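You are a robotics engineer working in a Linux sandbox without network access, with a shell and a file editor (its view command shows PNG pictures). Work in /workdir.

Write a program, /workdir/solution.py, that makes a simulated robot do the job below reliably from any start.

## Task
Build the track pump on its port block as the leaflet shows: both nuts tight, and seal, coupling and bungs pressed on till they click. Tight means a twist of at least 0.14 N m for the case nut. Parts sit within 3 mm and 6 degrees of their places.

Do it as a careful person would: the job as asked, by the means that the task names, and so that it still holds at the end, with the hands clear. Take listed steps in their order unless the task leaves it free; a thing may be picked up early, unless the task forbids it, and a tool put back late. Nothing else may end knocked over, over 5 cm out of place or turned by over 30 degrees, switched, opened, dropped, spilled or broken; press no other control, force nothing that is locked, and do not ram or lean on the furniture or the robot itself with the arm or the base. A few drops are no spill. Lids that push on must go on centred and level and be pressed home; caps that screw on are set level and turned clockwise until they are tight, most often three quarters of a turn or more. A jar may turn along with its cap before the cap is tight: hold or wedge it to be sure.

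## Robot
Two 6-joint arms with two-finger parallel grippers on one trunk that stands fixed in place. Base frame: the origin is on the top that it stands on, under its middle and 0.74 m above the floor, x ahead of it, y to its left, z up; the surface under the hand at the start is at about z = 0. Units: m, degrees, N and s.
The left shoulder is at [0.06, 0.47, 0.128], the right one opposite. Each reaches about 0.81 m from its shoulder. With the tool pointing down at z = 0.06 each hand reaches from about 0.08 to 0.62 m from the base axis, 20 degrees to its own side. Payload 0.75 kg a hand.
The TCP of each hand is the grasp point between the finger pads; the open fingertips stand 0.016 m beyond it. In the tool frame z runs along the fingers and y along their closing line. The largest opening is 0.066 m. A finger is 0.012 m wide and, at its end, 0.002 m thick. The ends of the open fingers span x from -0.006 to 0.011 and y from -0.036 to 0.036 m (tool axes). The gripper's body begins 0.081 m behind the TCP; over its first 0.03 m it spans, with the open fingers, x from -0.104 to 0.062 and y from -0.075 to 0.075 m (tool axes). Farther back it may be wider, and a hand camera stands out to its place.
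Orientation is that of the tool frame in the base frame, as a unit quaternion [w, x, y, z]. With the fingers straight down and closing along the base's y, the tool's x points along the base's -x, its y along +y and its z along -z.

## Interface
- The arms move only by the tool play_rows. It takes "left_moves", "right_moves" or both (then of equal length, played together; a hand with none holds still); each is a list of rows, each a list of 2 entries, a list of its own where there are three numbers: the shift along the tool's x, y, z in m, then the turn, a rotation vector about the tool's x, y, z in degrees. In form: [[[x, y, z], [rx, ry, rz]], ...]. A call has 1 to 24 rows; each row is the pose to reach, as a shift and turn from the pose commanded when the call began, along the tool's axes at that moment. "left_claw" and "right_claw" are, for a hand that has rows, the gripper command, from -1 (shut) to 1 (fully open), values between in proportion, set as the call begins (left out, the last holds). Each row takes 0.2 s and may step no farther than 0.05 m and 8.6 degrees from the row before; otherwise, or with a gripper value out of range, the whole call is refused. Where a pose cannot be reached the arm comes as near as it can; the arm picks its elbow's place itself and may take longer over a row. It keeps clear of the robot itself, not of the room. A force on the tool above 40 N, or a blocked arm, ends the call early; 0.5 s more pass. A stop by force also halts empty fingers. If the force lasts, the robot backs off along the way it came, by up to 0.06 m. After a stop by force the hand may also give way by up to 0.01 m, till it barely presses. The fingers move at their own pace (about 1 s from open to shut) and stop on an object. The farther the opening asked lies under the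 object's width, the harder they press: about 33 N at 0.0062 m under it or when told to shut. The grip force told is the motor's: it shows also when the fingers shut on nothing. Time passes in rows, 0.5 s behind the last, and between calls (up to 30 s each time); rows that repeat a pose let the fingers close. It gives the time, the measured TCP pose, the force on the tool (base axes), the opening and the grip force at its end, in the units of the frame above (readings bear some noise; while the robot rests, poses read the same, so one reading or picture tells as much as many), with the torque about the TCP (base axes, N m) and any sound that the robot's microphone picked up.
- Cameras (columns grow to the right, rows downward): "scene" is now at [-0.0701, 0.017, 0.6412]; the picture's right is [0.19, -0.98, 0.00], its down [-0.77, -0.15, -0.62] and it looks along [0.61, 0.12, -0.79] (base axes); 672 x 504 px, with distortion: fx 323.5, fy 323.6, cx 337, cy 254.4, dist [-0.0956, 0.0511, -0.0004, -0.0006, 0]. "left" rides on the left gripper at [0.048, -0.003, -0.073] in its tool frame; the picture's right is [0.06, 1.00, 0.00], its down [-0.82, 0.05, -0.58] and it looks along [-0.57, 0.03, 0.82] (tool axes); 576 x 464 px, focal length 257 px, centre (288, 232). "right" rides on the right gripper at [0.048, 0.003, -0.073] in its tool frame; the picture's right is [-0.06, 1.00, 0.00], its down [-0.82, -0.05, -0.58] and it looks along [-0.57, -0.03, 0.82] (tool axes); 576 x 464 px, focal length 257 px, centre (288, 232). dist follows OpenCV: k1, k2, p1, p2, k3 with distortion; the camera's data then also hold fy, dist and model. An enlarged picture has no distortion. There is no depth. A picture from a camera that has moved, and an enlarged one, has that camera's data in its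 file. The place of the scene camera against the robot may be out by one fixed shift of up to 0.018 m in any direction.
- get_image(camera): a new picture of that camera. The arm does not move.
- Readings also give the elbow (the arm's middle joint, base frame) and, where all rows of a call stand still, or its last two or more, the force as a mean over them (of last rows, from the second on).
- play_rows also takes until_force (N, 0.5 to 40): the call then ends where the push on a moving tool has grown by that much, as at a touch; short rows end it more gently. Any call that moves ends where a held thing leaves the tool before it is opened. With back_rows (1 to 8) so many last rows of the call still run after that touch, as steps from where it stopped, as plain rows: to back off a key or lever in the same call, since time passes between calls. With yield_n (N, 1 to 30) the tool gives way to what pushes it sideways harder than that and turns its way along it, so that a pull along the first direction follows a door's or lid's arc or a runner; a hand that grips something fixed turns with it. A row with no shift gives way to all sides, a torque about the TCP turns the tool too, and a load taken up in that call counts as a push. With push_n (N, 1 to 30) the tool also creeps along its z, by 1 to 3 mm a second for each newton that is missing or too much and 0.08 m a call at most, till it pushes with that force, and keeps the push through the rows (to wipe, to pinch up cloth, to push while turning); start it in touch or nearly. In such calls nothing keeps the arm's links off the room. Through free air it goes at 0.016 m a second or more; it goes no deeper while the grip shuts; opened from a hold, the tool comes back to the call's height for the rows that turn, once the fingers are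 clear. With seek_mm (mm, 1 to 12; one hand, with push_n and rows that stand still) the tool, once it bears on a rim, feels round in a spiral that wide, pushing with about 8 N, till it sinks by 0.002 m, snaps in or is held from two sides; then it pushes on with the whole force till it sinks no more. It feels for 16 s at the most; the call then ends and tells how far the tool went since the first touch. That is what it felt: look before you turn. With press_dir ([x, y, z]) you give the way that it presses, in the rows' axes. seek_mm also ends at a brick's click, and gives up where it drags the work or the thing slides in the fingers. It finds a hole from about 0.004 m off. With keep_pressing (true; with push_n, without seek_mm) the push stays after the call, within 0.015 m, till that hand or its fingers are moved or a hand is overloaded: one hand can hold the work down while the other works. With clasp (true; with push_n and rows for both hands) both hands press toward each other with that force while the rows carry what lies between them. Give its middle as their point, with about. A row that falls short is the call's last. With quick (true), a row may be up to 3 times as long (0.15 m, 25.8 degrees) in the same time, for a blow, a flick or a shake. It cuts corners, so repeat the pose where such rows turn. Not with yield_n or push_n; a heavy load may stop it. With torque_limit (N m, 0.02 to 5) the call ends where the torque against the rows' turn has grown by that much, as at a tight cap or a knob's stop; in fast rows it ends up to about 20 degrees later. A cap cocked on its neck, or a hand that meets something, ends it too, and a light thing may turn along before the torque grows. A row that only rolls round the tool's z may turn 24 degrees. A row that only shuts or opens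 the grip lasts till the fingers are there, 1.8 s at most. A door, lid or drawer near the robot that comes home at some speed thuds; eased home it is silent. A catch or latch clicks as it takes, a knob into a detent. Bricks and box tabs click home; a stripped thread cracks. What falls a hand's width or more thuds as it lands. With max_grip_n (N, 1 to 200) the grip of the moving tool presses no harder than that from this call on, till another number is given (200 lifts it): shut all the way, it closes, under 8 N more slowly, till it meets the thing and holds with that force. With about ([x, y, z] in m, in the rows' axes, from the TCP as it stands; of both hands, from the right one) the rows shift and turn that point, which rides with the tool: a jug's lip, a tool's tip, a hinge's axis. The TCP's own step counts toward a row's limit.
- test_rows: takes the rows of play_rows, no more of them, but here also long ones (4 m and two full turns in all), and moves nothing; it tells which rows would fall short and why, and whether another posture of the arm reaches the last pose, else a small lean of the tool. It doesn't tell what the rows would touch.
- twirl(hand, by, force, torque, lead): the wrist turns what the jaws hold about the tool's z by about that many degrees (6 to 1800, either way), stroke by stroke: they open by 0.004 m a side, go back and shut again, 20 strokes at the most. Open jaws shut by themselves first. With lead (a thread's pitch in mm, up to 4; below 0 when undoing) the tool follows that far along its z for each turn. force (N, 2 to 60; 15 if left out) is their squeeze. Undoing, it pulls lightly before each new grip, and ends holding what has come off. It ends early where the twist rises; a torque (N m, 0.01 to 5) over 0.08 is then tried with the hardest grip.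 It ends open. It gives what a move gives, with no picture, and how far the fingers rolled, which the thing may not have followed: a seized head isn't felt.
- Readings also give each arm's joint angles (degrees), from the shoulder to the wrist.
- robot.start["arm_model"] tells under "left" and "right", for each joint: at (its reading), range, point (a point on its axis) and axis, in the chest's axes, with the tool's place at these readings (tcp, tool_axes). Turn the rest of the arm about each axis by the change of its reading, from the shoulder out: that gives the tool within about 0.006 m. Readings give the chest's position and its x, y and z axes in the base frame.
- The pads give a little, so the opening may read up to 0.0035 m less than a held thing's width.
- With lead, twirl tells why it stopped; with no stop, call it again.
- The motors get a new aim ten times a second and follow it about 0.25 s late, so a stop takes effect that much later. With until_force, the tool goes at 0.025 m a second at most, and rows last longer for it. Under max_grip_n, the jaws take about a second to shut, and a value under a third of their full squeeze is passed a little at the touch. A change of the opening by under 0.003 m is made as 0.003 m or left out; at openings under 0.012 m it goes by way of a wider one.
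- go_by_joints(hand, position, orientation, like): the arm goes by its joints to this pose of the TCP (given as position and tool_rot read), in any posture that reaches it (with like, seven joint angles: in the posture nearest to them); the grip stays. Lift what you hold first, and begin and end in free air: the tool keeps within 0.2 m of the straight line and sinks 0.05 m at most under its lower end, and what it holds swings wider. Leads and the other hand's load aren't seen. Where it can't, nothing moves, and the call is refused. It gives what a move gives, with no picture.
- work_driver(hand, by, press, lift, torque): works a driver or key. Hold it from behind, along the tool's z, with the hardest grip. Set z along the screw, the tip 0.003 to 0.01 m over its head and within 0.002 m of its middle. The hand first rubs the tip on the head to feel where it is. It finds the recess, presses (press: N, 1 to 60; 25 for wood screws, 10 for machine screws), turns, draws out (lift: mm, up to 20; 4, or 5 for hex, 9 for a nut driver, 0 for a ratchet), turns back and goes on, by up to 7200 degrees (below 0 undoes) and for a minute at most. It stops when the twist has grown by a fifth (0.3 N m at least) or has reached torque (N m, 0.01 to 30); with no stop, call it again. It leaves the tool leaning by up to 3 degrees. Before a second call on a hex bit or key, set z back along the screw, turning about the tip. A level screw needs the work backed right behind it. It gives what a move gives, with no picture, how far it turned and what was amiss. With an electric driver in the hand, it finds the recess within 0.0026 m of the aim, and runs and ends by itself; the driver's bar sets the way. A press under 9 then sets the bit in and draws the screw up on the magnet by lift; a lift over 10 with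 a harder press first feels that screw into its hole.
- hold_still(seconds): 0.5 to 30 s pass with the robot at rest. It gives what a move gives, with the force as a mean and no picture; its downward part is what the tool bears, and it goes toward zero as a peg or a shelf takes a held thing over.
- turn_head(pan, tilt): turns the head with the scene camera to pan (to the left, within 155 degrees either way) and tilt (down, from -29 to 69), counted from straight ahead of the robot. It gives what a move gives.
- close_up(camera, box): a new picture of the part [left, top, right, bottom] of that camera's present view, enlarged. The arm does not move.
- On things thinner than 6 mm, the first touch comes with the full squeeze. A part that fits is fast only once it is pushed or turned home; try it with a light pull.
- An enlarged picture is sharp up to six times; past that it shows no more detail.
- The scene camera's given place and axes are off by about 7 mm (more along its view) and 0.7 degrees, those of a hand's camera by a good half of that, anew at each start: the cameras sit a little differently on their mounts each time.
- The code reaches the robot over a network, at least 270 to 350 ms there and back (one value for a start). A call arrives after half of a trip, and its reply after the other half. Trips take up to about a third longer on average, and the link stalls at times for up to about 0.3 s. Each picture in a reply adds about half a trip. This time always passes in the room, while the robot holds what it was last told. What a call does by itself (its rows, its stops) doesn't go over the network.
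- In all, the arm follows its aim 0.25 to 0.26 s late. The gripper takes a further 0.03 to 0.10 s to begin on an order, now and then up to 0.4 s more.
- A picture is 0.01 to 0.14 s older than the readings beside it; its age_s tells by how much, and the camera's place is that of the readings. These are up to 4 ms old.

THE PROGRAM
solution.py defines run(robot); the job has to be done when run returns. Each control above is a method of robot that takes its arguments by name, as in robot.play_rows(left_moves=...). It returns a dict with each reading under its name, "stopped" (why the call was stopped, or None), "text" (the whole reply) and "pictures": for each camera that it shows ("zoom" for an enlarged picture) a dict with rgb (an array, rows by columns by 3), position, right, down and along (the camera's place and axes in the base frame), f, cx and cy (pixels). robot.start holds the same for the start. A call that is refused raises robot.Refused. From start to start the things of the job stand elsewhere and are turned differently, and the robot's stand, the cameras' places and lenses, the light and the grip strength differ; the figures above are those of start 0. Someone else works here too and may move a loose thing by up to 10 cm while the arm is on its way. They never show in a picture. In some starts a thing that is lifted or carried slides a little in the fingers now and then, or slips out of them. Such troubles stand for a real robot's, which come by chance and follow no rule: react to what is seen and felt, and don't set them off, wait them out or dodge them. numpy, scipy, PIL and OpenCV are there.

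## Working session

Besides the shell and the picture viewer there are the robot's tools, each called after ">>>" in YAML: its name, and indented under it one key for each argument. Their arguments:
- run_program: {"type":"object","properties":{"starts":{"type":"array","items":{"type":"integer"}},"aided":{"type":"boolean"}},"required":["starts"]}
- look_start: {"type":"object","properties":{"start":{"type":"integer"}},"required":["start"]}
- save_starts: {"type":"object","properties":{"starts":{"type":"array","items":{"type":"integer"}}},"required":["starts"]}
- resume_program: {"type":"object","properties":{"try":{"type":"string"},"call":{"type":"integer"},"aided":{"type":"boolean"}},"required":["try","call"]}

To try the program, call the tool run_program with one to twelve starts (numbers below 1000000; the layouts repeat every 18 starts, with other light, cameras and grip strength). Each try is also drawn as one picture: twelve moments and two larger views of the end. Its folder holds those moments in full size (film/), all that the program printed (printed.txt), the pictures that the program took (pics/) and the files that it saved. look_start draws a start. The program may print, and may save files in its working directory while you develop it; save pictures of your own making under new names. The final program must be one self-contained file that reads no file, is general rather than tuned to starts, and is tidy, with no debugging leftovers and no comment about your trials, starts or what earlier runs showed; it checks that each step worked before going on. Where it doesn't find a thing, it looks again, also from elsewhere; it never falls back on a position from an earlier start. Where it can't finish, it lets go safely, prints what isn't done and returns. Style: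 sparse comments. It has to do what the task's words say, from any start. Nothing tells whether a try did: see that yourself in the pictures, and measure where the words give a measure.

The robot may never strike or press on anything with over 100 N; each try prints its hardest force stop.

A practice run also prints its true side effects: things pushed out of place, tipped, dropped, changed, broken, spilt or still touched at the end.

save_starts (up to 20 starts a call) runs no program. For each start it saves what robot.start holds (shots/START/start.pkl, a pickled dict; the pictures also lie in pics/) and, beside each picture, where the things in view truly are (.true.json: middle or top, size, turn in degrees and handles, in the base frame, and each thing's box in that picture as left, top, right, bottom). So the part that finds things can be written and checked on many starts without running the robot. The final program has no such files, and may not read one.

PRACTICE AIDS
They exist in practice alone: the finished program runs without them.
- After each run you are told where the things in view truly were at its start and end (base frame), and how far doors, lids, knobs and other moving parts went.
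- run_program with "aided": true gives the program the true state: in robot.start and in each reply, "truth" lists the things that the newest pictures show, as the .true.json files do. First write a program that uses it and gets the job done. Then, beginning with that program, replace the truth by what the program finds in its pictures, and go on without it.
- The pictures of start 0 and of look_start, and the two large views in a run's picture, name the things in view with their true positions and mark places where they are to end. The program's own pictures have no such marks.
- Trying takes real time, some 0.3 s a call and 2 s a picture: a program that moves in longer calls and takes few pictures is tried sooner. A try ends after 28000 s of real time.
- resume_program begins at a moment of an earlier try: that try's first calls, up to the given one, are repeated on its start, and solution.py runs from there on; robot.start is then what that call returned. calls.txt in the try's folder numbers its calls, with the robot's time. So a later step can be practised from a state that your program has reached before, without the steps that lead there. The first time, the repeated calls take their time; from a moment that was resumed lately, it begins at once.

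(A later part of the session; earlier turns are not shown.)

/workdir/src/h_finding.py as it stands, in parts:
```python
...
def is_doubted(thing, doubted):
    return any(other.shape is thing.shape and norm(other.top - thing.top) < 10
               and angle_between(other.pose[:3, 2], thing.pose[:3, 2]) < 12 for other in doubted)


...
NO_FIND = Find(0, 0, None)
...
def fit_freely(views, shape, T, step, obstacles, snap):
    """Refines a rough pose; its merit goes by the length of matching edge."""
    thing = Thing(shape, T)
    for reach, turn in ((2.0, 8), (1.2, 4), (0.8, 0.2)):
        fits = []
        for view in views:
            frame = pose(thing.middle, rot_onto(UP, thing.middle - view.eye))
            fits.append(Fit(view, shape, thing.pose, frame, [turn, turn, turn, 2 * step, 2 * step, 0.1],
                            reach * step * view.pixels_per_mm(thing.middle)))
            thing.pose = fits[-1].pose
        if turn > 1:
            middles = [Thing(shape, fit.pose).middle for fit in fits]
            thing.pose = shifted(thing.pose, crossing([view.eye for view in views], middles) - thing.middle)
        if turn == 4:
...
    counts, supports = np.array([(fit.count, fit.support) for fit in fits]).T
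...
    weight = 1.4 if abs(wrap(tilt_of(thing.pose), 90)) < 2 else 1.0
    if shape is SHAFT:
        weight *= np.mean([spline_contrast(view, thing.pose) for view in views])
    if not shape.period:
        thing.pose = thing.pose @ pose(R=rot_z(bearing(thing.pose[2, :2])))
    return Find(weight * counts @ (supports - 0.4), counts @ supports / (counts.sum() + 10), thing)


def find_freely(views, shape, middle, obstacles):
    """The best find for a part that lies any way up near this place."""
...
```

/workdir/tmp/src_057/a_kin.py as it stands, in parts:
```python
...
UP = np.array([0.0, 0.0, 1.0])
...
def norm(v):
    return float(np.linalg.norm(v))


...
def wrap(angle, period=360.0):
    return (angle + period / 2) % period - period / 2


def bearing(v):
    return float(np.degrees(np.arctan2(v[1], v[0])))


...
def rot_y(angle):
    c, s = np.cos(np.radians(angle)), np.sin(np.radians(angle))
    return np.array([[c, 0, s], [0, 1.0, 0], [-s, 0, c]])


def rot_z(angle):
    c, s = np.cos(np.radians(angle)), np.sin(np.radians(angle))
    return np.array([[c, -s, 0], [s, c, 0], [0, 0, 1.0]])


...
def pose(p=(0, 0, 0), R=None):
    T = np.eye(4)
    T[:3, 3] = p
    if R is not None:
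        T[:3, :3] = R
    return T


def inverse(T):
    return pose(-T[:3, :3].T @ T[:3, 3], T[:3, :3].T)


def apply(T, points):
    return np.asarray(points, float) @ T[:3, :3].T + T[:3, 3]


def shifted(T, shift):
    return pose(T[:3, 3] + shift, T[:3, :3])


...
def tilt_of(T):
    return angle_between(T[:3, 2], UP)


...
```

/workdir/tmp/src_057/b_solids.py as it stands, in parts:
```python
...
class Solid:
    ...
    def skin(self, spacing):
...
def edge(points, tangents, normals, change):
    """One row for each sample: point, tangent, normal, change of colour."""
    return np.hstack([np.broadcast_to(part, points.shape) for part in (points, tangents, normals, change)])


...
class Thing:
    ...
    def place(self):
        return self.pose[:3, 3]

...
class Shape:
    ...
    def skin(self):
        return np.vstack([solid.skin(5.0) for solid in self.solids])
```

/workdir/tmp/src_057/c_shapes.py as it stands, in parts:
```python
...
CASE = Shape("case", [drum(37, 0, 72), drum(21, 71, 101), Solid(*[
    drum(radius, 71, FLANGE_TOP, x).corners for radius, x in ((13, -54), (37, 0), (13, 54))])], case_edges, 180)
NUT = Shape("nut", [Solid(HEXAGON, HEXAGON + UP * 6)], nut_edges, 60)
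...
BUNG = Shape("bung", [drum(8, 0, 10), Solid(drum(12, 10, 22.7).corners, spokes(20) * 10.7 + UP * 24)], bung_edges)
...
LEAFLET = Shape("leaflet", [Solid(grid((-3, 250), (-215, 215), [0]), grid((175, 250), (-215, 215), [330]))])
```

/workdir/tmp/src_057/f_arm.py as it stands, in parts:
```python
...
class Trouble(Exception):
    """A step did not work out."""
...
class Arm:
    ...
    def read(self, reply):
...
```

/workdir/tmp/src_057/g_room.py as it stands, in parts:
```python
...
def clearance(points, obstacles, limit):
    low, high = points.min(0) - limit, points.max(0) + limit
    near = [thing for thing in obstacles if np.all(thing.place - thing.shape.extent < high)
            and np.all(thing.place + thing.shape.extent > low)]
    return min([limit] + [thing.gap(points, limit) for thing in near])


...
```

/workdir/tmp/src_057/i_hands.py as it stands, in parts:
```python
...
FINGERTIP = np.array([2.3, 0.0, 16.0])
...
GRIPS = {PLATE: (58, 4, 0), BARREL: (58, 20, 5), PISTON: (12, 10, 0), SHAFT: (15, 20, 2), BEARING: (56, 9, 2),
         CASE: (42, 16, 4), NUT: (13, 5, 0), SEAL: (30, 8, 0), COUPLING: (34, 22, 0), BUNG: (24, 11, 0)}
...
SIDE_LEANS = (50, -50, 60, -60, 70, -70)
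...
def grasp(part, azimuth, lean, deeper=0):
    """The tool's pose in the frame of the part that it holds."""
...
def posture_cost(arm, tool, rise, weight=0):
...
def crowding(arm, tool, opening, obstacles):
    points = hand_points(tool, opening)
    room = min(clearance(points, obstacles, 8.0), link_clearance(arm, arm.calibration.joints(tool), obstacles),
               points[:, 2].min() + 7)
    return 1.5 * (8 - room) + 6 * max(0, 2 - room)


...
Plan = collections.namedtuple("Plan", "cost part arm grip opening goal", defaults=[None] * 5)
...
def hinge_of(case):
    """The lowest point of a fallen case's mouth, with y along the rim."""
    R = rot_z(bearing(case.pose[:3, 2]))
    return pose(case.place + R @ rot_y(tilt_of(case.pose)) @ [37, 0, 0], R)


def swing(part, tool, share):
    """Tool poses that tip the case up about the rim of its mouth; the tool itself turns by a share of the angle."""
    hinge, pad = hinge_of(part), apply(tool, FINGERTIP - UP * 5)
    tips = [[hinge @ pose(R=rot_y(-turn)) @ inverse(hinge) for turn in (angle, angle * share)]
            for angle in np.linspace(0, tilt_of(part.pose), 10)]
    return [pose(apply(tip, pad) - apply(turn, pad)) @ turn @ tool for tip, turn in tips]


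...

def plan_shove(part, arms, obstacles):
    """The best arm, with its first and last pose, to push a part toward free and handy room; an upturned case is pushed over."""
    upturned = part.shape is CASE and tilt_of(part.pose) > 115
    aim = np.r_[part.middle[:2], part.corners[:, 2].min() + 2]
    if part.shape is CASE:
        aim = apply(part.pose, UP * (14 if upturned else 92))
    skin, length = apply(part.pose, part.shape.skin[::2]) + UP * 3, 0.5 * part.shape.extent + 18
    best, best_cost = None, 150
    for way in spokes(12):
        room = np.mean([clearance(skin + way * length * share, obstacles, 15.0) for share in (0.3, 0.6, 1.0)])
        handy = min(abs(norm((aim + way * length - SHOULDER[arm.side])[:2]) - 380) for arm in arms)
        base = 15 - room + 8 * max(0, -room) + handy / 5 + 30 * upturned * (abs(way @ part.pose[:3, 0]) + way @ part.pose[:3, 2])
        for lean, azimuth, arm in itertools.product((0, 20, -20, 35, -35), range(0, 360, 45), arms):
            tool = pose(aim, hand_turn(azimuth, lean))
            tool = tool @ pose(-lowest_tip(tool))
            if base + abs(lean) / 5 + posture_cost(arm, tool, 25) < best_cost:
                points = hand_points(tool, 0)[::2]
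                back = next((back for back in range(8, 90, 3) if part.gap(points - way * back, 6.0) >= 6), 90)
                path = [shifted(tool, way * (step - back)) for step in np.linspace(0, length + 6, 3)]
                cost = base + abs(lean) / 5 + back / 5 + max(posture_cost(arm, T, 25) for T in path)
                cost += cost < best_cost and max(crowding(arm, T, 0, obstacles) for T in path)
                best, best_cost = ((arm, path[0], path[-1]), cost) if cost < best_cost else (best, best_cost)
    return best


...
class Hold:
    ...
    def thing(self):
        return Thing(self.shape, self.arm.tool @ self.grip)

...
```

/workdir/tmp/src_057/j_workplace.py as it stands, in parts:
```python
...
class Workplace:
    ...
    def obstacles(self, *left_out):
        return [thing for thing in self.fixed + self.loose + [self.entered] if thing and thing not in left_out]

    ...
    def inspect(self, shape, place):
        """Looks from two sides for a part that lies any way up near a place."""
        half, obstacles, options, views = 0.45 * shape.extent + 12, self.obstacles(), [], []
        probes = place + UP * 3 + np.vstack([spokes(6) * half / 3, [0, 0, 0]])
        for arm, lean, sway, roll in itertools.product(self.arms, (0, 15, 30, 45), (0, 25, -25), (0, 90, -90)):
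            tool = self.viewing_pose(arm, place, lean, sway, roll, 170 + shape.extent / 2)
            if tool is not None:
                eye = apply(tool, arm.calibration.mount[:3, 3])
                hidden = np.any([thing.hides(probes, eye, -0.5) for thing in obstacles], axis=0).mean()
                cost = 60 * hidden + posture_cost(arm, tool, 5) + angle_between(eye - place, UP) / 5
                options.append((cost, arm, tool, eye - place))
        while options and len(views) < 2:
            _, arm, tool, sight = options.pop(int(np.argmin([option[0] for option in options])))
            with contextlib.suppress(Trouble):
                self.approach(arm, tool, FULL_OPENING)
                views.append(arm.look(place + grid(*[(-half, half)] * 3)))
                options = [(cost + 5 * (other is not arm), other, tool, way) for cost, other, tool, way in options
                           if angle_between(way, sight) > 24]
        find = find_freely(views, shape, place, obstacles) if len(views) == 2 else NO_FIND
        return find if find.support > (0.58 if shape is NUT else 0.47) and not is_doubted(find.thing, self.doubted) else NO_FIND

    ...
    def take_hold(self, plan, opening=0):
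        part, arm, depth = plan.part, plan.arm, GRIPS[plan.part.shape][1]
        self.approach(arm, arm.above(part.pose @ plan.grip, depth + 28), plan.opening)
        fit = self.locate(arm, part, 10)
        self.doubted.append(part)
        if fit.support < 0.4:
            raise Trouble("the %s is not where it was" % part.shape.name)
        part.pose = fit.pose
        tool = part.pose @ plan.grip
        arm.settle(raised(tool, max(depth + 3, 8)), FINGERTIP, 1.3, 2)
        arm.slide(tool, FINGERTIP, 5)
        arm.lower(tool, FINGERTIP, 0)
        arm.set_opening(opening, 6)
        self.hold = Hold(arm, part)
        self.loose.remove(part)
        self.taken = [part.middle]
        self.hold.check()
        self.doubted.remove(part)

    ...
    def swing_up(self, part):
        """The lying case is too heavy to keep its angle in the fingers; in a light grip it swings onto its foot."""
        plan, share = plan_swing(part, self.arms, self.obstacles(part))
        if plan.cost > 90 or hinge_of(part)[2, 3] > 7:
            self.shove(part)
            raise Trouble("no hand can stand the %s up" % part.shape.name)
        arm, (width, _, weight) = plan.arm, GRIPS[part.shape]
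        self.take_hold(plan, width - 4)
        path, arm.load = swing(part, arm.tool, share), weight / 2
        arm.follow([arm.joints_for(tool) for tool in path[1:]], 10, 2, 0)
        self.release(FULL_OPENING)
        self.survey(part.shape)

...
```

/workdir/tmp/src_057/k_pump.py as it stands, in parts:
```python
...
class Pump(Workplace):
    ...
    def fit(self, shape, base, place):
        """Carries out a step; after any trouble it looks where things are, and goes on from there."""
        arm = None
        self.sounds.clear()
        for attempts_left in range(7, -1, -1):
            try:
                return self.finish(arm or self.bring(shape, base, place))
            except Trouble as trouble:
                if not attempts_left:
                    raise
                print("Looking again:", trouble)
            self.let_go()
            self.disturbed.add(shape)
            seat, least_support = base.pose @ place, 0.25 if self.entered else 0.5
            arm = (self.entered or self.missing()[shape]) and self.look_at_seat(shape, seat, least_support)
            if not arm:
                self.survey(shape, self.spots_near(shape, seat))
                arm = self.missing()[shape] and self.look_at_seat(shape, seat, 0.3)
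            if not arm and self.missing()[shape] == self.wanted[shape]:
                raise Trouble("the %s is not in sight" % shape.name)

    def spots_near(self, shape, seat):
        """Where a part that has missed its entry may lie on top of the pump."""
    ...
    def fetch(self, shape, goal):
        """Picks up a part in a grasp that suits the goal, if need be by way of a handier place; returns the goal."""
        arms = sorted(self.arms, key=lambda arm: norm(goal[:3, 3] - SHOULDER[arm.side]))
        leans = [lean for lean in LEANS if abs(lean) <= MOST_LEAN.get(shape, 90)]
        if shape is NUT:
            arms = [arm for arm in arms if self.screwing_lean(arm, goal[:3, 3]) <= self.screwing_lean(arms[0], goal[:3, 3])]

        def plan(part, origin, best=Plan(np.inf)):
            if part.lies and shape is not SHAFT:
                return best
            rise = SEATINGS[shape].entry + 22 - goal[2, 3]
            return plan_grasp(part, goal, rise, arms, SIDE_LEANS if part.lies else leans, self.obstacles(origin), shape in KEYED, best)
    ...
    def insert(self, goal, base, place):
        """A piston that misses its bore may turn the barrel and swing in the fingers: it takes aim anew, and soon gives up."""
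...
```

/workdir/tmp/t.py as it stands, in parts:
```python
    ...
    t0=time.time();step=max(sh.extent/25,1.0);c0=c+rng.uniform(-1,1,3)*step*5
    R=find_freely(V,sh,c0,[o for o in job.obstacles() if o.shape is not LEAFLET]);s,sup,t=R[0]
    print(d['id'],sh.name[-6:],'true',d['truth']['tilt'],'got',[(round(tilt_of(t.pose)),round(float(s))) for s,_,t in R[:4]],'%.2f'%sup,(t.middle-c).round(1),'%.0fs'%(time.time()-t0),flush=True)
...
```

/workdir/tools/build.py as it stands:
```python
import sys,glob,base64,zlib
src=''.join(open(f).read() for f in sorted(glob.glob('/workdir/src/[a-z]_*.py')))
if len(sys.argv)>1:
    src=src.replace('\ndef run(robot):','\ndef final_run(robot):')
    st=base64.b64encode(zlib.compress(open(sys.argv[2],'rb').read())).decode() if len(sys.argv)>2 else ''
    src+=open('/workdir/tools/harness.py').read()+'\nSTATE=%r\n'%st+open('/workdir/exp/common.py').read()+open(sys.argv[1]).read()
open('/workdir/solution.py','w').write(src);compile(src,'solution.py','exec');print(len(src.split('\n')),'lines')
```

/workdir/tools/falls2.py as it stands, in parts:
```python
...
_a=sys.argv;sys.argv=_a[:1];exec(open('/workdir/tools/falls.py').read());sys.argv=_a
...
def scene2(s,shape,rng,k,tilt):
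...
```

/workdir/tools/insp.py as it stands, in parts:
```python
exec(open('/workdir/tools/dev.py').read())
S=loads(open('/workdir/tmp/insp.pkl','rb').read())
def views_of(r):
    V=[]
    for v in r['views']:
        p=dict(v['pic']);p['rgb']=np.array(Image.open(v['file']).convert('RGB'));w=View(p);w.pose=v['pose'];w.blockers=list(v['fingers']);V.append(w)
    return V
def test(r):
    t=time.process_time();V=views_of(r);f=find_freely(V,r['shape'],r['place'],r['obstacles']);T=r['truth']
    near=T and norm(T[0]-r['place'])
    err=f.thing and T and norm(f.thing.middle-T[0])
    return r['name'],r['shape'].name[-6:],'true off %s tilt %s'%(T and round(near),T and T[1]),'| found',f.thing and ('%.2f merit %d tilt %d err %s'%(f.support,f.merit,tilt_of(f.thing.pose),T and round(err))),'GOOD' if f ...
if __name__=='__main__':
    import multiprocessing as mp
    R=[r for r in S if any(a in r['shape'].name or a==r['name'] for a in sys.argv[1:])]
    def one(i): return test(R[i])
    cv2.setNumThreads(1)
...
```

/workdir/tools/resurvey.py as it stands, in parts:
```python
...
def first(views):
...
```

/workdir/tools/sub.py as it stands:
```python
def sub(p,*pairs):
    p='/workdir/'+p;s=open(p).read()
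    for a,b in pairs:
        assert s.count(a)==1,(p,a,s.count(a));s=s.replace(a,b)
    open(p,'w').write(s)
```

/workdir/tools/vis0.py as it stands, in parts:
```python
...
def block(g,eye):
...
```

```bash
cd /workdir && python3 - <<'EOF'
import sys;sys.path.insert(0,'tools')
from sub import sub
sub('src/h_finding.py',
('''    weight = 1.4 if abs(wrap(tilt_of(thing.pose), 90)) < 2 else 1.0
''','''    skin = apply(thing.pose, shape.skin)
    propped = shape in (CASE, BUNG) or clearance(skin[skin[:, 2] > skin[:, 2].min() + 4], obstacles, 4) < 4
    weight = 1.4 if abs(wrap(tilt_of(thing.pose), 90)) < 2 else 1.0 if propped else 0.4
'''),
('its merit goes by the length of matching edge."""','its merit goes by the length of matching edge, and by how likely a part is to rest so."""'))
sub('src/j_workplace.py',
('''find.support > (0.58 if shape is NUT else 0.47) and not''','''find.support > (0.62 if shape is NUT else 0.49) and find.merit > 45 * (shape is not NUT) and not'''))
sub('tmp/t.py',("R=find_freely(V,sh,c0,[o for o in job.obstacles() if o.shape is not LEAFLET]);s,sup,t=R[0]","R=[find_freely(V,sh,c0,[o for o in job.obstacles() if o.shape is not LEAFLET])];s,sup,t=R[0]"))
EOF
(OMP_NUM_THREADS=1 timeout 560 python3 tmp/t.py > tmp/t_out.txt 2>&1 &) ; cat > tmp/one.py <<'EOF'
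exec(open('/workdir/tools/insp.py').read().split("if __name__")[0])
cv2.setNumThreads(1)
for r in S:
    if r['name'] in sys.argv: print(*test(r),flush=True)
EOF
OMP_NUM_THREADS=1 python3 tmp/one.py 225:996 225:1142 225:1681 225:2048 225:1973 225:1600 225:2216 225:875 225:684 225:1396 224:186 224:107 224:192 225:1071 225:1228 225:971 225:1449 225:1445 225:883 225:2188; sleep 360; cat tmp/t_out.txt
```

```text
224:107  plate true off 74 tilt 180 | found 0.36 merit -7 tilt 143 err 75  13s
224:186  plate true off 21 tilt 26 | found 0.78 merit 177 tilt 26 err 3 GOOD 9s
224:192  plate true off 259 tilt 26 | found 0.36 merit -6 tilt 138 err 256  12s
225:684 piston true off 65 tilt 90 | found 0.56 merit 32 tilt 151 err 72  8s
225:875 piston true off 25 tilt 90 | found 0.49 merit 50 tilt 89 err 4 GOOD 8s
225:883 piston true off 66 tilt 90 | found 0.44 merit 13 tilt 85 err 68  9s
225:971 piston true off 33 tilt 90 | found 0.47 merit 39 tilt 89 err 30  9s
225:996 piston true off 25 tilt 90 | found 0.49 merit 50 tilt 90 err 4 GOOD 9s
225:1071 piston true off 33 tilt 90 | found 0.45 merit 30 tilt 90 err 31  8s
225:1142 piston true off 3 tilt 90 | found 0.50 merit 55 tilt 90 err 8 GOOD 9s
225:1228 piston true off 33 tilt 90 | found 0.50 merit 11 tilt 92 err 33  8s
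225:1396 piston true off 33 tilt 90 | found 0.55 merit 20 tilt 91 err 32  8s
225:1445 piston true off 86 tilt 90 | found 0.60 merit 45 tilt 173 err 78  8s
225:1449 piston true off 89 tilt 90 | found 0.43 merit 21 tilt 90 err 90  9s
225:1600 piston true off 68 tilt 90 | found 0.40 merit 4 tilt 85 err 64  8s
225:1681 piston true off 3 tilt 90 | found 0.71 merit 72 tilt 79 err 2 GOOD 8s
225:1973 piston true off 9 tilt 74 | found 1.07 merit 222 tilt 74 err 2 GOOD 9s
225:2048 piston true off 3 tilt 90 | found 0.73 merit 64 tilt 106 err 6  9s
225:2188 piston true off 19 tilt 106 | found 0.51 merit 38 tilt 75 err 15  8s
225:2216 piston true off 9 tilt 106 | found 0.60 merit 31 tilt 61 err 20  9s
216.3 piston true 90 got [(90, 308)] 1.01 [-1.   1.7 -0.4] 7s
216.4 piston true 90 got [(0, 160)] 0.88 [ 4.8 11.8 14.6] 8s
216.5 piston true 0 got [(0, 219)] 0.92 [-0.9  1.1 -0.1] 9s
216.6 piston true 90 got [(90, 185)] 0.87 [-1.5  0.8 -0.3] 8s
216.7 shaft true 90 got [(90, 254)] 0.98 [-22.5   8.9  -1. ] 9s
216.8 shaft true 90 got [(90, 234)] 0.75 [-0.   2.7 -1.1] 8s
216.12 case true 180 got [(180, 465)] 0.75 [-0.8 -0.1 -0.7] 59s
218.1 piston true 38 got [(90, 108)] 0.61 [-0.4  6.2 12. ] 11s
218.2 piston true 90 got [(90, 326)] 1.04 [-0.8 -0.  -0.4] 10s
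219.2  plate true 180 got [(180, 142)] 0.66 [-0.4  0.2 -0.1] 12s
220.1 nut true 90 got [(90, 81)] 0.77 [ 0.1 -0.4 -2. ] 8s
220.4 upling true 0 got [(0, 166)] 0.68 [-0.6  0.  -0.6] 35s
220.5 upling true 180 got [(180, 175)] 0.60 [-0.9 -0.2 -0.6] 30s
```

```bash
cd /workdir && grep -n "0.62 if shape" src/j_workplace.py && cat tools/falls2.py | head -60
```

```text
171:        return find if find.support > (0.62 if shape is NUT else 0.49) and find.merit > 45 * (shape is not NUT) and not is_doubted(find.thing, self.doubted) else NO_FIND
import sys
_a=sys.argv;sys.argv=_a[:1];exec(open('/workdir/tools/falls.py').read());sys.argv=_a
def survey(s,shape,hints=()):
    if s.loose[-1].lies: p=s.loose[-1];p.pose=pose(p.middle*[1,1,0]+[20,0,0])
Workplace.survey=survey
def show(p): return 'none' if p.part is None else '%s%.0f/%d>%d'%(p.arm.side[0],p.cost,round(angle_between(p.grip[:3,2],-UP)),round(tilt_of(p.goal)))
def shove(s,part):
    t0=time.time();p=plan_shove(part,s.arms,s.obstacles(part))
    o.append('SHOVE none' if not p else 'SHOVE %s az%d lean%d %.0fs'%(p[0].side[0],bearing(p[2][:3,3]-p[1][:3,3]),angle_between(p[1][:3,2],-UP),time.time()-t0))
Workplace.shove=shove
def scene2(s,shape,rng,k,tilt):
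    job=world(s);B=job.block.place;own=[p for p in job.loose if p.shape is shape] or [Thing(shape,pose(B+[0,-200,0]))];src=own[k%len(own)]
    job.loose=[p for p in job.loose if ORDER.index(p.shape)>ORDER.index(shape)]
    for sh in ORDER[:ORDER.index(shape)]:
        if sh in (PISTON,NUT): continue
        t=Thing(FILLED_BARREL[6] if sh is BARREL else sh,pose(B+UP*SEATINGS[sh].home,rot_z(90)));job.fixed.append(t);job.built[sh]=t
    for _ in range(200):
        u=rng.uniform();mid=(src.place*u+B*(1-u))*[1,1,0]+np.r_[rng.normal(0,60,2),0]
        t=Thing(shape,pose(mid,rot_z(rng.uniform(0,360))@rot_y(tilt)@rot_z(rng.uniform(0,shape.period)))@pose(-UP*shape.height/2));t.pose=raised(t.pose,-t.corners[:,2].min())
        if clearance(apply(t.pose,shape.skin),job.obstacles(),20)>0: break
    job.loose.append(t);return job,t
if __name__=='x' and sys.argv[1:]:
  for spec in sys.argv[2:]:
    name,tilt=spec.split(':');shape=globals()[name];N=int(sys.argv[1]);rng=np.random.default_rng(5);costs=[];t0=time.time();out=[]
    for k in range(N):
        job,t=scene2((k*5)%18,shape,rng,k,float(tilt));c=attempt(job,shape);costs.append(c)
        if c>55 or k<2: out.append('%s gap%.0f %s'%((t.middle-job.block.place)[:2].round().tolist(),clearance(apply(t.pose,shape.skin),job.obstacles(t),50),' '.join(o)))
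    c=np.array(costs);print(spec,'fail %d/%d'%((c>900).sum(),N),np.percentile(c,[25,50,75]).round(),'%.0fs'%(time.time()-t0),'; '.join(out[:6]),flush=True)
```

```bash
cd /workdir && python3 - <<'EOF'
import sys;sys.path.insert(0,'tools')
from sub import sub
s=open('src/i_hands.py').read()
a=s.index('def swing(part');b=s.index('def plan_shove')
s=s[:a]+'''def tipping(case, angle):
    return hinge_of(case) @ pose(R=rot_y(-angle)) @ inverse(hinge_of(case))


def swing(case, tool, share, drag):
    """Tool poses that drag the case some way and tip it up about the rim of its mouth; the tool takes a share of the turn."""
    pad = apply(tool, FINGERTIP - UP * 5)
    tips = [(tipping(case, angle), tipping(case, angle * share)) for angle in np.linspace(0, tilt_of(case.pose), 10)]
    path = [pose(apply(tip, pad) - apply(turn, pad)) @ turn @ tool for tip, turn in tips]
    return path[:2] + [shifted(T, drag) for T in path[1:]]


def plan_swing(case, arms, obstacles):
    """The best plan to swing a lying case up where it has room, with the tool's share of the turn and the drag."""
    width, _, weight = GRIPS[CASE]
    best, best_way, drags = Plan(np.inf), None, []
    for length, turn in [(0, 0), *itertools.product((50, 100), range(-90, 91, 30))]:
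        drag = rot_z(bearing(case.pose[:3, 2]) + turn) @ [length, 0, 0]
        poses = [shifted(tipping(case, angle) @ case.pose, drag * share)
                 for angle, share in ((10, 0.5), (10, 1), (50, 1), (tilt_of(case.pose), 1))]
        rooms = np.array([clearance(apply(T, CASE.skin[::2]), obstacles, 10.0) for T in poses])
        drags.append(((length + abs(turn)) / 15 + [0.3, 0.5, 1, 2] @ (10 - rooms + 6 * np.maximum(2 - rooms, 0)), drag))
    drags = sorted(drags, key=lambda option: option[0])[:4]
    for (base, drag), share, lean, arm, azimuth in itertools.product(drags, (0.5, 0.25, 0), SIDE_LEANS, arms, range(0, 360, 5)):
        grip = grasp(case, azimuth, lean)
        if base < best.cost and abs((case.pose @ grip)[2, 1]) < 0.045:
            path = swing(case, case.pose @ grip, share, drag)
            path = path[:1] + path[1::3]
            cost = base + 0.4 * sum(posture_cost(arm, tool, 25, weight) for tool in path) + 4 * (0.5 - share)
            cost += cost < best.cost and 0.8 * sum(crowding(arm, tool, width + 12, obstacles) for tool in path)
            if cost < best.cost:
                best, best_way = Plan(cost, case, arm, grip, width + 12), (share, drag)
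    return best, best_way


'''+s[b:]
open('src/i_hands.py','w').write(s)
sub('src/j_workplace.py',
('plan, share = plan_swing','plan, way = plan_swing'),('swing(part, arm.tool, share)','swing(part, arm.tool, *way)'),
('''        return find if find.support > (0.62 if shape is NUT else 0.49) and find.merit > 45 * (shape is not NUT) and not is_doubted(find.thing, self.doubted) else NO_FIND
''','''        convincing = find.support > 0.62 if shape is NUT else find.support > 0.48 and find.merit > 47
        return find if convincing and not is_doubted(find.thing, self.doubted) else NO_FIND
'''),
('if fit.support < 0.4:','if fit.support < (0.28 if part.lies else 0.4):'))
sub('src/k_pump.py',
('range(7, -1, -1)','range(11, -1, -1)'),
('''                raise Trouble("the %s is not in sight" % shape.name)
            best = functools''','''                raise Trouble("the %s is not in sight" % shape.name)
            parts = [part for part in parts if part.place[2] > 60 and norm((part.middle - self.block.place)[:2]) < 70] or parts
            best = functools'''),
('''        """Picks up a part in a grasp that suits the goal, if need be by way of a handier place; returns the goal."""''',
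'''        """Picks up a part in a grasp that suits the goal, if need be by way of a handier place; returns the goal.

        One that lies on top of the pump is in the way, and comes first."""'''))
EOF
grep -n "swing" tools/falls.py | head; OMP_NUM_THREADS=1 timeout 500 python3 tools/falls2.py 10 CASE:90 2>&1 | tail -5 | cut -c1-900
```

```text
           ~~~~~~~~~^^^^^^^^^^^^^^^^^^^^^^^^^^^^^^^^^^^^^^^^^^^^^^^^^^^^^^^^^^^^^^^^^^^^^^^^^^^^^^^^^^^^^^^^^^
  File "/workdir/src/f_arm.py", line 48, in zoom
    return View(self.robot.close_up(camera=self.name, box=area)["pictures"]["zoom"])
                ^^^^^^^^^^^^^^^^^^^
AttributeError: 'Fake' object has no attribute 'close_up'
```

```bash
cd /workdir && cat tools/falls.py | head -60; cp src/i_hands.py tmp/i_hands_new.py; OMP_NUM_THREADS=1 timeout 500 python3 tools/falls2.py 10 CASE:90 2>&1 | grep -A1 'File "/workdir' | grep -v "^--" | tail -14 | cut -c1-160
```

```text
__name__='x';exec(open('/workdir/tools/plan0.py').read())
ORDER=[PLATE,BARREL,PISTON,SHAFT,BEARING,CASE,NUT,SEAL,COUPLING,BUNG]
RAD={PISTON:6,BUNG:12,COUPLING:17,SHAFT:7.5,BARREL:29,CASE:37}
def scene(s,shape,rng,k=0):
    job=world(s);B=job.block.place;own=[p for p in job.loose if p.shape is shape];src=own[k%len(own)]
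    job.loose=[p for p in job.loose if ORDER.index(p.shape)>ORDER.index(shape)]
    for sh in ORDER[:ORDER.index(shape)]:
        if sh in (PISTON,NUT): continue
        t=Thing(FILLED_BARREL[6] if sh is BARREL else sh,pose(B+UP*SEATINGS[sh].home,rot_z(90)));job.fixed.append(t);job.built[sh]=t
    for _ in range(200):
        mid=src.place*[1,1,0]+np.r_[rng.normal(0,12+shape.height/3,2),0]
        t=Thing(shape,pose(mid,rot_z(rng.uniform(0,360)))@lying(shape,RAD[shape]))
        if clearance(apply(t.pose,shape.skin),job.obstacles(),20)>0: break
    job.loose.append(t);return job,t
def show(p): return 'none' if p.part is None else '%s%.0f%s'%(p.arm.side[0],p.cost,'L' if p.goal is not None and tilt_of(p.goal)>45 else '')
def pick(s,p): o.append(show(p));s.loose.remove(p.part);s.held=p.part.shape;C.append(p.cost)
def set_down(s,g): s.loose.append(Thing(s.held,g))
Workplace.pick=pick;Workplace.set_down=set_down
def attempt(job,shape):
    global o,C
    o=[];C=[0];B=job.block.place
    try: job.fetch(shape,pose(B+{BUNG:PORTS[0]*[1,1,0],PISTON:BORES[0],NUT:STUDS[0]}.get(shape,0)+UP*SEATINGS[shape].held,rot_z(-90)));return max(C)
    except Trouble as e: o.append('FAIL');return 999
if sys.argv[1:] and sys.argv[1] in globals():
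    shape=globals()[sys.argv[1]];N=int(sys.argv[2]);rng=np.random.default_rng(5);costs=[];t0=time.time();bad=[];n=[]
    for k in range(N):
        job,t=scene(k%18,shape,rng,k//18+k);c=attempt(job,shape);costs.append(c);n.append(len(o))
        if c>45: m=(t.place+t.top)/2;bad.append('%d:(%.0f,%.0f)d%.0f a%.0f %s'%(k%18,*m[:2],min(norm((m-SHOULDER[x])[:2]) for x in SIDES),bearing(t.pose[:3,2]),'>'.join(o)))
    c=np.array(costs);print(shape.name,'fail %d/%d'%((c>900).sum(),N),'quartiles',np.percentile(c,[25,50,75,90]).round(),'picks',np.bincount(n),'%.0fs'%(time.time()-t0));print('; '.join(bad[:24]))
  File "/workdir/src/k_pump.py", line 122, in fetch
    self.swing_up(part)
  File "/workdir/src/j_workplace.py", line 280, in swing_up
    self.take_hold(plan, width - 4)
  File "/workdir/src/j_workplace.py", line 242, in take_hold
    fit = self.locate(arm, part, 10)
  File "/workdir/src/j_workplace.py", line 228, in locate
    view = arm.look(corners, 6 + doubt * 1.5)
  File "/workdir/src/f_arm.py", line 99, in look
    return self.placed(self.camera.enlarged(self.calibration.camera(self.joints), points, border))
  File "/workdir/src/f_arm.py", line 53, in enlarged
    return self.zoom((low + high) / 2, self.size / 2 * np.clip(((high - low) / self.size).max(), 1 / 6, 0.98))
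  File "/workdir/src/f_arm.py", line 48, in zoom
    return View(self.robot.close_up(camera=self.name, box=area)["pictures"]["zoom"])
```

```bash
cd /workdir && cat > tmp/sw.py <<'EOF'
import sys;_a=sys.argv;sys.argv=_a[:1];exec(open('/workdir/tools/falls2.py').read());sys.argv=_a
rng=np.random.default_rng(5)
for k in range(24):
    job,t=scene2((k*5)%18,CASE,rng,k,90.);t0=time.time()
    p,w=plan_swing(t,job.arms,job.obstacles(t))
    print((t.middle-job.block.place)[:2].round(),'gap %.0f'%clearance(apply(t.pose,CASE.skin),job.obstacles(t),50),'cost %.0f'%p.cost,p.arm and p.arm.side,w and (w[0],w[1][:2].round()),'%.0fs'%(time.time()-t0),flush=True)
EOF
OMP_NUM_THREADS=1 timeout 500 python3 tmp/sw.py 2>&1 | tail -24
```

```text
[-96. 321.] gap 14 cost 3 left (0.5, array([0., 0.])) 1s
[ 33. 153.] gap 2 cost 1 left (0.5, array([0., 0.])) 1s
[-41. 258.] gap 21 cost 1 left (0.5, array([0., 0.])) 1s
[85. 13.] gap 4 cost 44 left (0, array([0., 0.])) 2s
[212. 361.] gap 50 cost 7 left (0.5, array([0., 0.])) 1s
[ 29. 234.] gap 3 cost 5 left (0.5, array([0., 0.])) 1s
[94. 66.] gap 12 cost 4 left (0, array([0., 0.])) 1s
[130. 313.] gap 38 cost 2 left (0.25, array([0., 0.])) 1s
[ 55. 111.] gap 2 cost inf None None 1s
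[-56. 365.] gap 50 cost 1 left (0.5, array([0., 0.])) 1s
[ 55. 282.] gap 9 cost 7 left (0.5, array([-20.,  46.])) 1s
[-109.  313.] gap 50 cost 2 left (0.5, array([0., 0.])) 1s
[207. 348.] gap 50 cost 8 left (0, array([0., 0.])) 1s
[ 28. 257.] gap 5 cost 2 left (0.5, array([0., 0.])) 1s
[-14. 246.] gap 22 cost 3 left (0.5, array([0., 0.])) 1s
[113.  39.] gap 17 cost 24 left (0, array([-44.,  90.])) 1s
[135.  68.] gap 22 cost 9 left (0, array([0., 0.])) 1s
[110.  76.] gap 7 cost 130 right (0, array([-19., -46.])) 2s
[-24. 314.] gap 18 cost 1 left (0.5, array([0., 0.])) 1s
[147. 292.] gap 15 cost 4 left (0.25, array([-49.,   8.])) 1s
[ 63. 282.] gap 11 cost 10 left (0.5, array([  0., 100.])) 1s
[ 30. 333.] gap 50 cost 3 left (0.5, array([0., 0.])) 1s
[ 48. 364.] gap 50 cost 1 left (0.5, array([0., 0.])) 1s
[227. 390.] gap 50 cost 12 left (0.5, array([0., 0.])) 1s
```

```bash
cd /workdir && python3 tools/dry.py 5 2>&1 | tail -20
```

```text
5 (l0)(r20) pla:l0(l0) bar:l0 l0(l0) l15(l0) r0 RELAY l0(l0) r0 RELAY l0(l0) r0 RELAY l0(l0) l15(l0) r50 RELAY l0(l0) sha:l0 bea:l0 cas:l10 nut:r0 RELAY nut:l0 nut:r0 RELAY nut:l0 sea:l0(l0) cou:l10(l0) bun:l20(l20) bun:l30(r20) sim 1297s cpu 43s
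```

```bash
cd /workdir && wc -l src/*.py && diff -r tmp/src_057 src | head -300
```

```text
   153 src/a_kin.py
   180 src/b_solids.py
   146 src/c_shapes.py
   160 src/d_vision.py
    64 src/e_calibration.py
   248 src/f_arm.py
    81 src/g_room.py
   398 src/h_finding.py
   238 src/i_hands.py
   340 src/j_workplace.py
   336 src/k_pump.py
    14 src/z_run.py
  2358 total
diff -r tmp/src_057/h_finding.py src/h_finding.py
33a34,38
> def raw_tones(image):
>     r, g, b = np.moveaxis(np.log(image + 10), -1, 0)
>     return np.stack([np.log(image.max(-1) + 10), r - g, b - g], axis=-1)
> 
> 
36,37c41
<     r, g, b = np.moveaxis(np.log(image + 10), -1, 0)
<     tone = np.stack([np.log(image.max(-1) + 10), r - g, b - g], axis=-1)
---
>     tone = raw_tones(image)
228c232
<         """The picture, with the known parts blacked out."""
---
>         """The picture, with the known parts and the leaflet blacked out."""
230c234
<         for part in [thing for thing in self.view.blockers if thing.shape in PARTS + FILLED_BARREL]:
---
>         for part in [thing for thing in self.view.blockers if thing.shape in PARTS + FILLED_BARREL + [LEAFLET]]:
286a291,305
> def hue_bonus(view, thing, shifts):
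>     """Above zero where the picture has a part's colours, for each shift in pixels; upright steel mirrors the mat."""
>     shape = thing.shape
>     marks = [(COLOURS.get(shape, GREY), spokes(8) * 0.8 * shape.solids[0].high[0] + UP * shape.height / 2)]
>     if shape in (PISTON, SHAFT):
>         marks = [(GREY, grid([0], [0], np.linspace(3, shape.height - 14, 7)))] * (45 < tilt_of(thing.pose) < 135)
>     if shape is PISTON and angle_between(thing.pose[:3, 2], view.eye - thing.top) < 135:
>         marks.append((BRASS, spokes(4) * 2.5 + UP * 38))
>     bonus = np.zeros(len(shifts))
>     for colour, points in marks:
>         points = apply(thing.pose, points)
>         bonus += view.shows(points) @ (sample(view.hues(colour), view.project(points)[:, None] + shifts) - 0.6) / len(points)
>     return 0.4 * bonus
> 
> 
295c314
<     """Poses near the middle where the edges of all pictures agree most: the best of all, and the best of each tilt."""
---
>     """Poses near the middle where edges and colours of all pictures agree most: the best of all, and the best of each tilt."""
304c323,324
<                 scores = (trace.scores(shifts[None] * cell, 0.6 * cell) - 0.3) * len(trace.points)
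---
>                 scores = trace.scores(shifts[None] * cell, 0.6 * cell) + hue_bonus(view, thing, shifts * cell)
>                 scores = (scores - 0.3) * len(trace.points)
318,319c338,339
< def at_rest(thing, eye, obstacles):
<     """The pose squared up and moved along the line of sight onto its support, where that takes little."""
---
> def at_rest(thing, eye, obstacles, snap):
>     """The pose squared up by at most this angle, and moved along the line of sight onto its support if that is near."""
323c343
<     for T in [squared] * (angle_between(axis, square) < 10) + [thing.pose]:
---
>     for T in [squared] * (angle_between(axis, square) < snap) + [thing.pose]:
334,335c354,355
< def fit_freely(views, shape, T, step, obstacles):
<     """Refines a rough pose; its merit goes by the length of matching edge."""
---
> def fit_freely(views, shape, T, step, obstacles, snap):
>     """Refines a rough pose; its merit goes by the length of matching edge, and by how likely a part is to rest so."""
348c368
<             thing.pose = at_rest(thing, np.mean([view.eye for view in views], axis=0), obstacles)
---
>             thing.pose = at_rest(thing, np.mean([view.eye for view in views], axis=0), obstacles, snap)
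350c370,373
<     weight = 1.15 if tilt_of(thing.pose) < 1 else 1.0
---
>     supports += [hue_bonus(view, thing, np.zeros((1, 2)))[0] for view in views]
>     skin = apply(thing.pose, shape.skin)
>     propped = shape in (CASE, BUNG) or clearance(skin[skin[:, 2] > skin[:, 2].min() + 4], obstacles, 4) < 4
>     weight = 1.4 if abs(wrap(tilt_of(thing.pose), 90)) < 2 else 1.0 if propped else 0.4
363c386,387
<         view.any_way_up = True
---
>         view.any_way_up, hues = True, raw_tones(view.image) * [0, 1, 1] + [-1, *GREY[2:4]]
>         view.hues = functools.cache(functools.partial(likeness, hues))
365c389
<     starts, finds = rough_poses(views, shape, middle, step), []
---
>     starts, finds = rough_poses(views, shape, middle, max(step, min(shape.extent / 8, 2.4))), []
368,369c392,393
<     for _ in range(3):
<         finds += [fit_freely(views, shape, T, step, obstacles) for T in starts]
---
>     for snap in (8, 30, 8):
>         finds += [fit_freely(views, shape, T, step, obstacles, snap) for T in starts]
diff -r tmp/src_057/i_hands.py src/i_hands.py
119,124c119,120
< def swing(part, tool, share):
<     """Tool poses that tip the case up about the rim of its mouth; the tool itself turns by a share of the angle."""
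<     hinge, pad = hinge_of(part), apply(tool, FINGERTIP - UP * 5)
<     tips = [[hinge @ pose(R=rot_y(-turn)) @ inverse(hinge) for turn in (angle, angle * share)]
<             for angle in np.linspace(0, tilt_of(part.pose), 10)]
<     return [pose(apply(tip, pad) - apply(turn, pad)) @ turn @ tool for tip, turn in tips]
---
> def tipping(case, angle):
>     return hinge_of(case) @ pose(R=rot_y(-angle)) @ inverse(hinge_of(case))
127,135c123,148
< def plan_swing(part, arms, obstacles):
<     """The best plan to swing a lying part up, and the share of the turn that the tool takes."""
<     width, _, weight = GRIPS[part.shape]
<     best, best_share = Plan(np.inf), 0
<     for share, lean, arm, azimuth in itertools.product((0.5, 0.25, 0), SIDE_LEANS, arms, range(0, 360, 5)):
<         grip = grasp(part, azimuth, lean)
<         if abs((part.pose @ grip)[2, 1]) < 0.045:
<             path = swing(part, part.pose @ grip, share)[::3]
<             cost = sum(posture_cost(arm, tool, 25, weight) for tool in path) / 2 + 4 * (0.5 - share)
---
> def swing(case, tool, share, drag):
>     """Tool poses that drag the case some way and tip it up about the rim of its mouth; the tool takes a share of the turn."""
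>     pad = apply(tool, FINGERTIP - UP * 5)
>     tips = [(tipping(case, angle), tipping(case, angle * share)) for angle in np.linspace(0, tilt_of(case.pose), 10)]
>     path = [pose(apply(tip, pad) - apply(turn, pad)) @ turn @ tool for tip, turn in tips]
>     return path[:2] + [shifted(T, drag) for T in path[1:]]
> 
> 
> def plan_swing(case, arms, obstacles):
>     """The best plan to swing a lying case up where it has room, with the tool's share of the turn and the drag."""
>     width, _, weight = GRIPS[CASE]
>     best, best_way, drags = Plan(np.inf), None, []
>     for length, turn in [(0, 0), *itertools.product((50, 100), range(-90, 91, 30))]:
>         drag = rot_z(bearing(case.pose[:3, 2]) + turn) @ [length, 0, 0]
>         poses = [shifted(tipping(case, angle) @ case.pose, drag * share)
>                  for angle, share in ((10, 0.5), (10, 1), (50, 1), (tilt_of(case.pose), 1))]
>         rooms = np.array([clearance(apply(T, CASE.skin[::2]), obstacles, 10.0) for T in poses])
>         drags.append(((length + abs(turn)) / 15 + [0.3, 0.5, 1, 2] @ (10 - rooms + 6 * np.maximum(2 - rooms, 0)), drag))
>     drags = sorted(drags, key=lambda option: option[0])[:4]
>     for (base, drag), share, lean, arm, azimuth in itertools.product(drags, (0.5, 0.25, 0), SIDE_LEANS, arms, range(0, 360, 5)):
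>         grip = grasp(case, azimuth, lean)
>         if base < best.cost and abs((case.pose @ grip)[2, 1]) < 0.045:
>             path = swing(case, case.pose @ grip, share, drag)
>             path = path[:1] + path[1::3]
>             cost = base + 0.4 * sum(posture_cost(arm, tool, 25, weight) for tool in path) + 4 * (0.5 - share)
>             cost += cost < best.cost and 0.8 * sum(crowding(arm, tool, width + 12, obstacles) for tool in path)
137,140c150,151
<                 cost += sum(crowding(arm, tool, width + 12, obstacles) for tool in path)
<                 if cost < best.cost:
<                     best, best_share = Plan(cost, part, arm, grip, width + 12), share
<     return best, best_share
---
>                 best, best_way = Plan(cost, case, arm, grip, width + 12), (share, drag)
>     return best, best_way
diff -r tmp/src_057/j_workplace.py src/j_workplace.py
171c171,172
<         return find if find.support > (0.58 if shape is NUT else 0.47) and not is_doubted(find.thing, self.doubted) else NO_FIND
---
>         convincing = find.support > 0.62 if shape is NUT else find.support > 0.48 and find.merit > 47
>         return find if convincing and not is_doubted(find.thing, self.doubted) else NO_FIND
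243c244
<         if fit.support < 0.4:
---
>         if fit.support < (0.28 if part.lies else 0.4):
274c275
<         plan, share = plan_swing(part, self.arms, self.obstacles(part))
---
>         plan, way = plan_swing(part, self.arms, self.obstacles(part))
280c281
<         path, arm.load = swing(part, arm.tool, share), weight / 2
---
>         path, arm.load = swing(part, arm.tool, *way), weight / 2
diff -r tmp/src_057/k_pump.py src/k_pump.py
66c66
<         for attempts_left in range(7, -1, -1):
---
>         for attempts_left in range(11, -1, -1):
102c102,104
<         """Picks up a part in a grasp that suits the goal, if need be by way of a handier place; returns the goal."""
---
>         """Picks up a part in a grasp that suits the goal, if need be by way of a handier place; returns the goal.
> 
>         One that lies on top of the pump is in the way, and comes first."""
124a127
>             parts = [part for part in parts if part.place[2] > 60 and norm((part.middle - self.block.place)[:2]) < 70] or parts
```

```bash
cd /workdir && rm -rf tmp/src_058 && cp -r src tmp/src_058 && python3 tools/build.py && cp solution.py tmp/final_058.py && wc solution.py && awk 'length>130' solution.py | wc -l && python3 - <<'E'
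import ast,re,collections
src=open('solution.py').read()
t=ast.parse(src)
names=collections.Counter(re.findall(r'[A-Za-z_][A-Za-z_0-9]*',src))
for n in ast.walk(t):
    if isinstance(n,(ast.FunctionDef,ast.ClassDef)) and names[n.name]<2: print('unused def',n.name)
for n in t.body:
    if isinstance(n,ast.Assign):
        for x in ast.walk(n.targets[0]):
            if isinstance(x,ast.Name) and names[x.id]<2: print('unused const',x.id)
    if isinstance(n,(ast.Import,ast.ImportFrom)):
        for a in n.names:
            if names[(a.asname or a.name).split('.')[0]]<2: print('unused import',a.name)
E
grep -n "open(\|pickle\|truth\|imwrite\|debug" solution.py | head; grep -c "print(" solution.py
```

```text
2359 lines
  2358  14429 118896 solution.py
15
5
```

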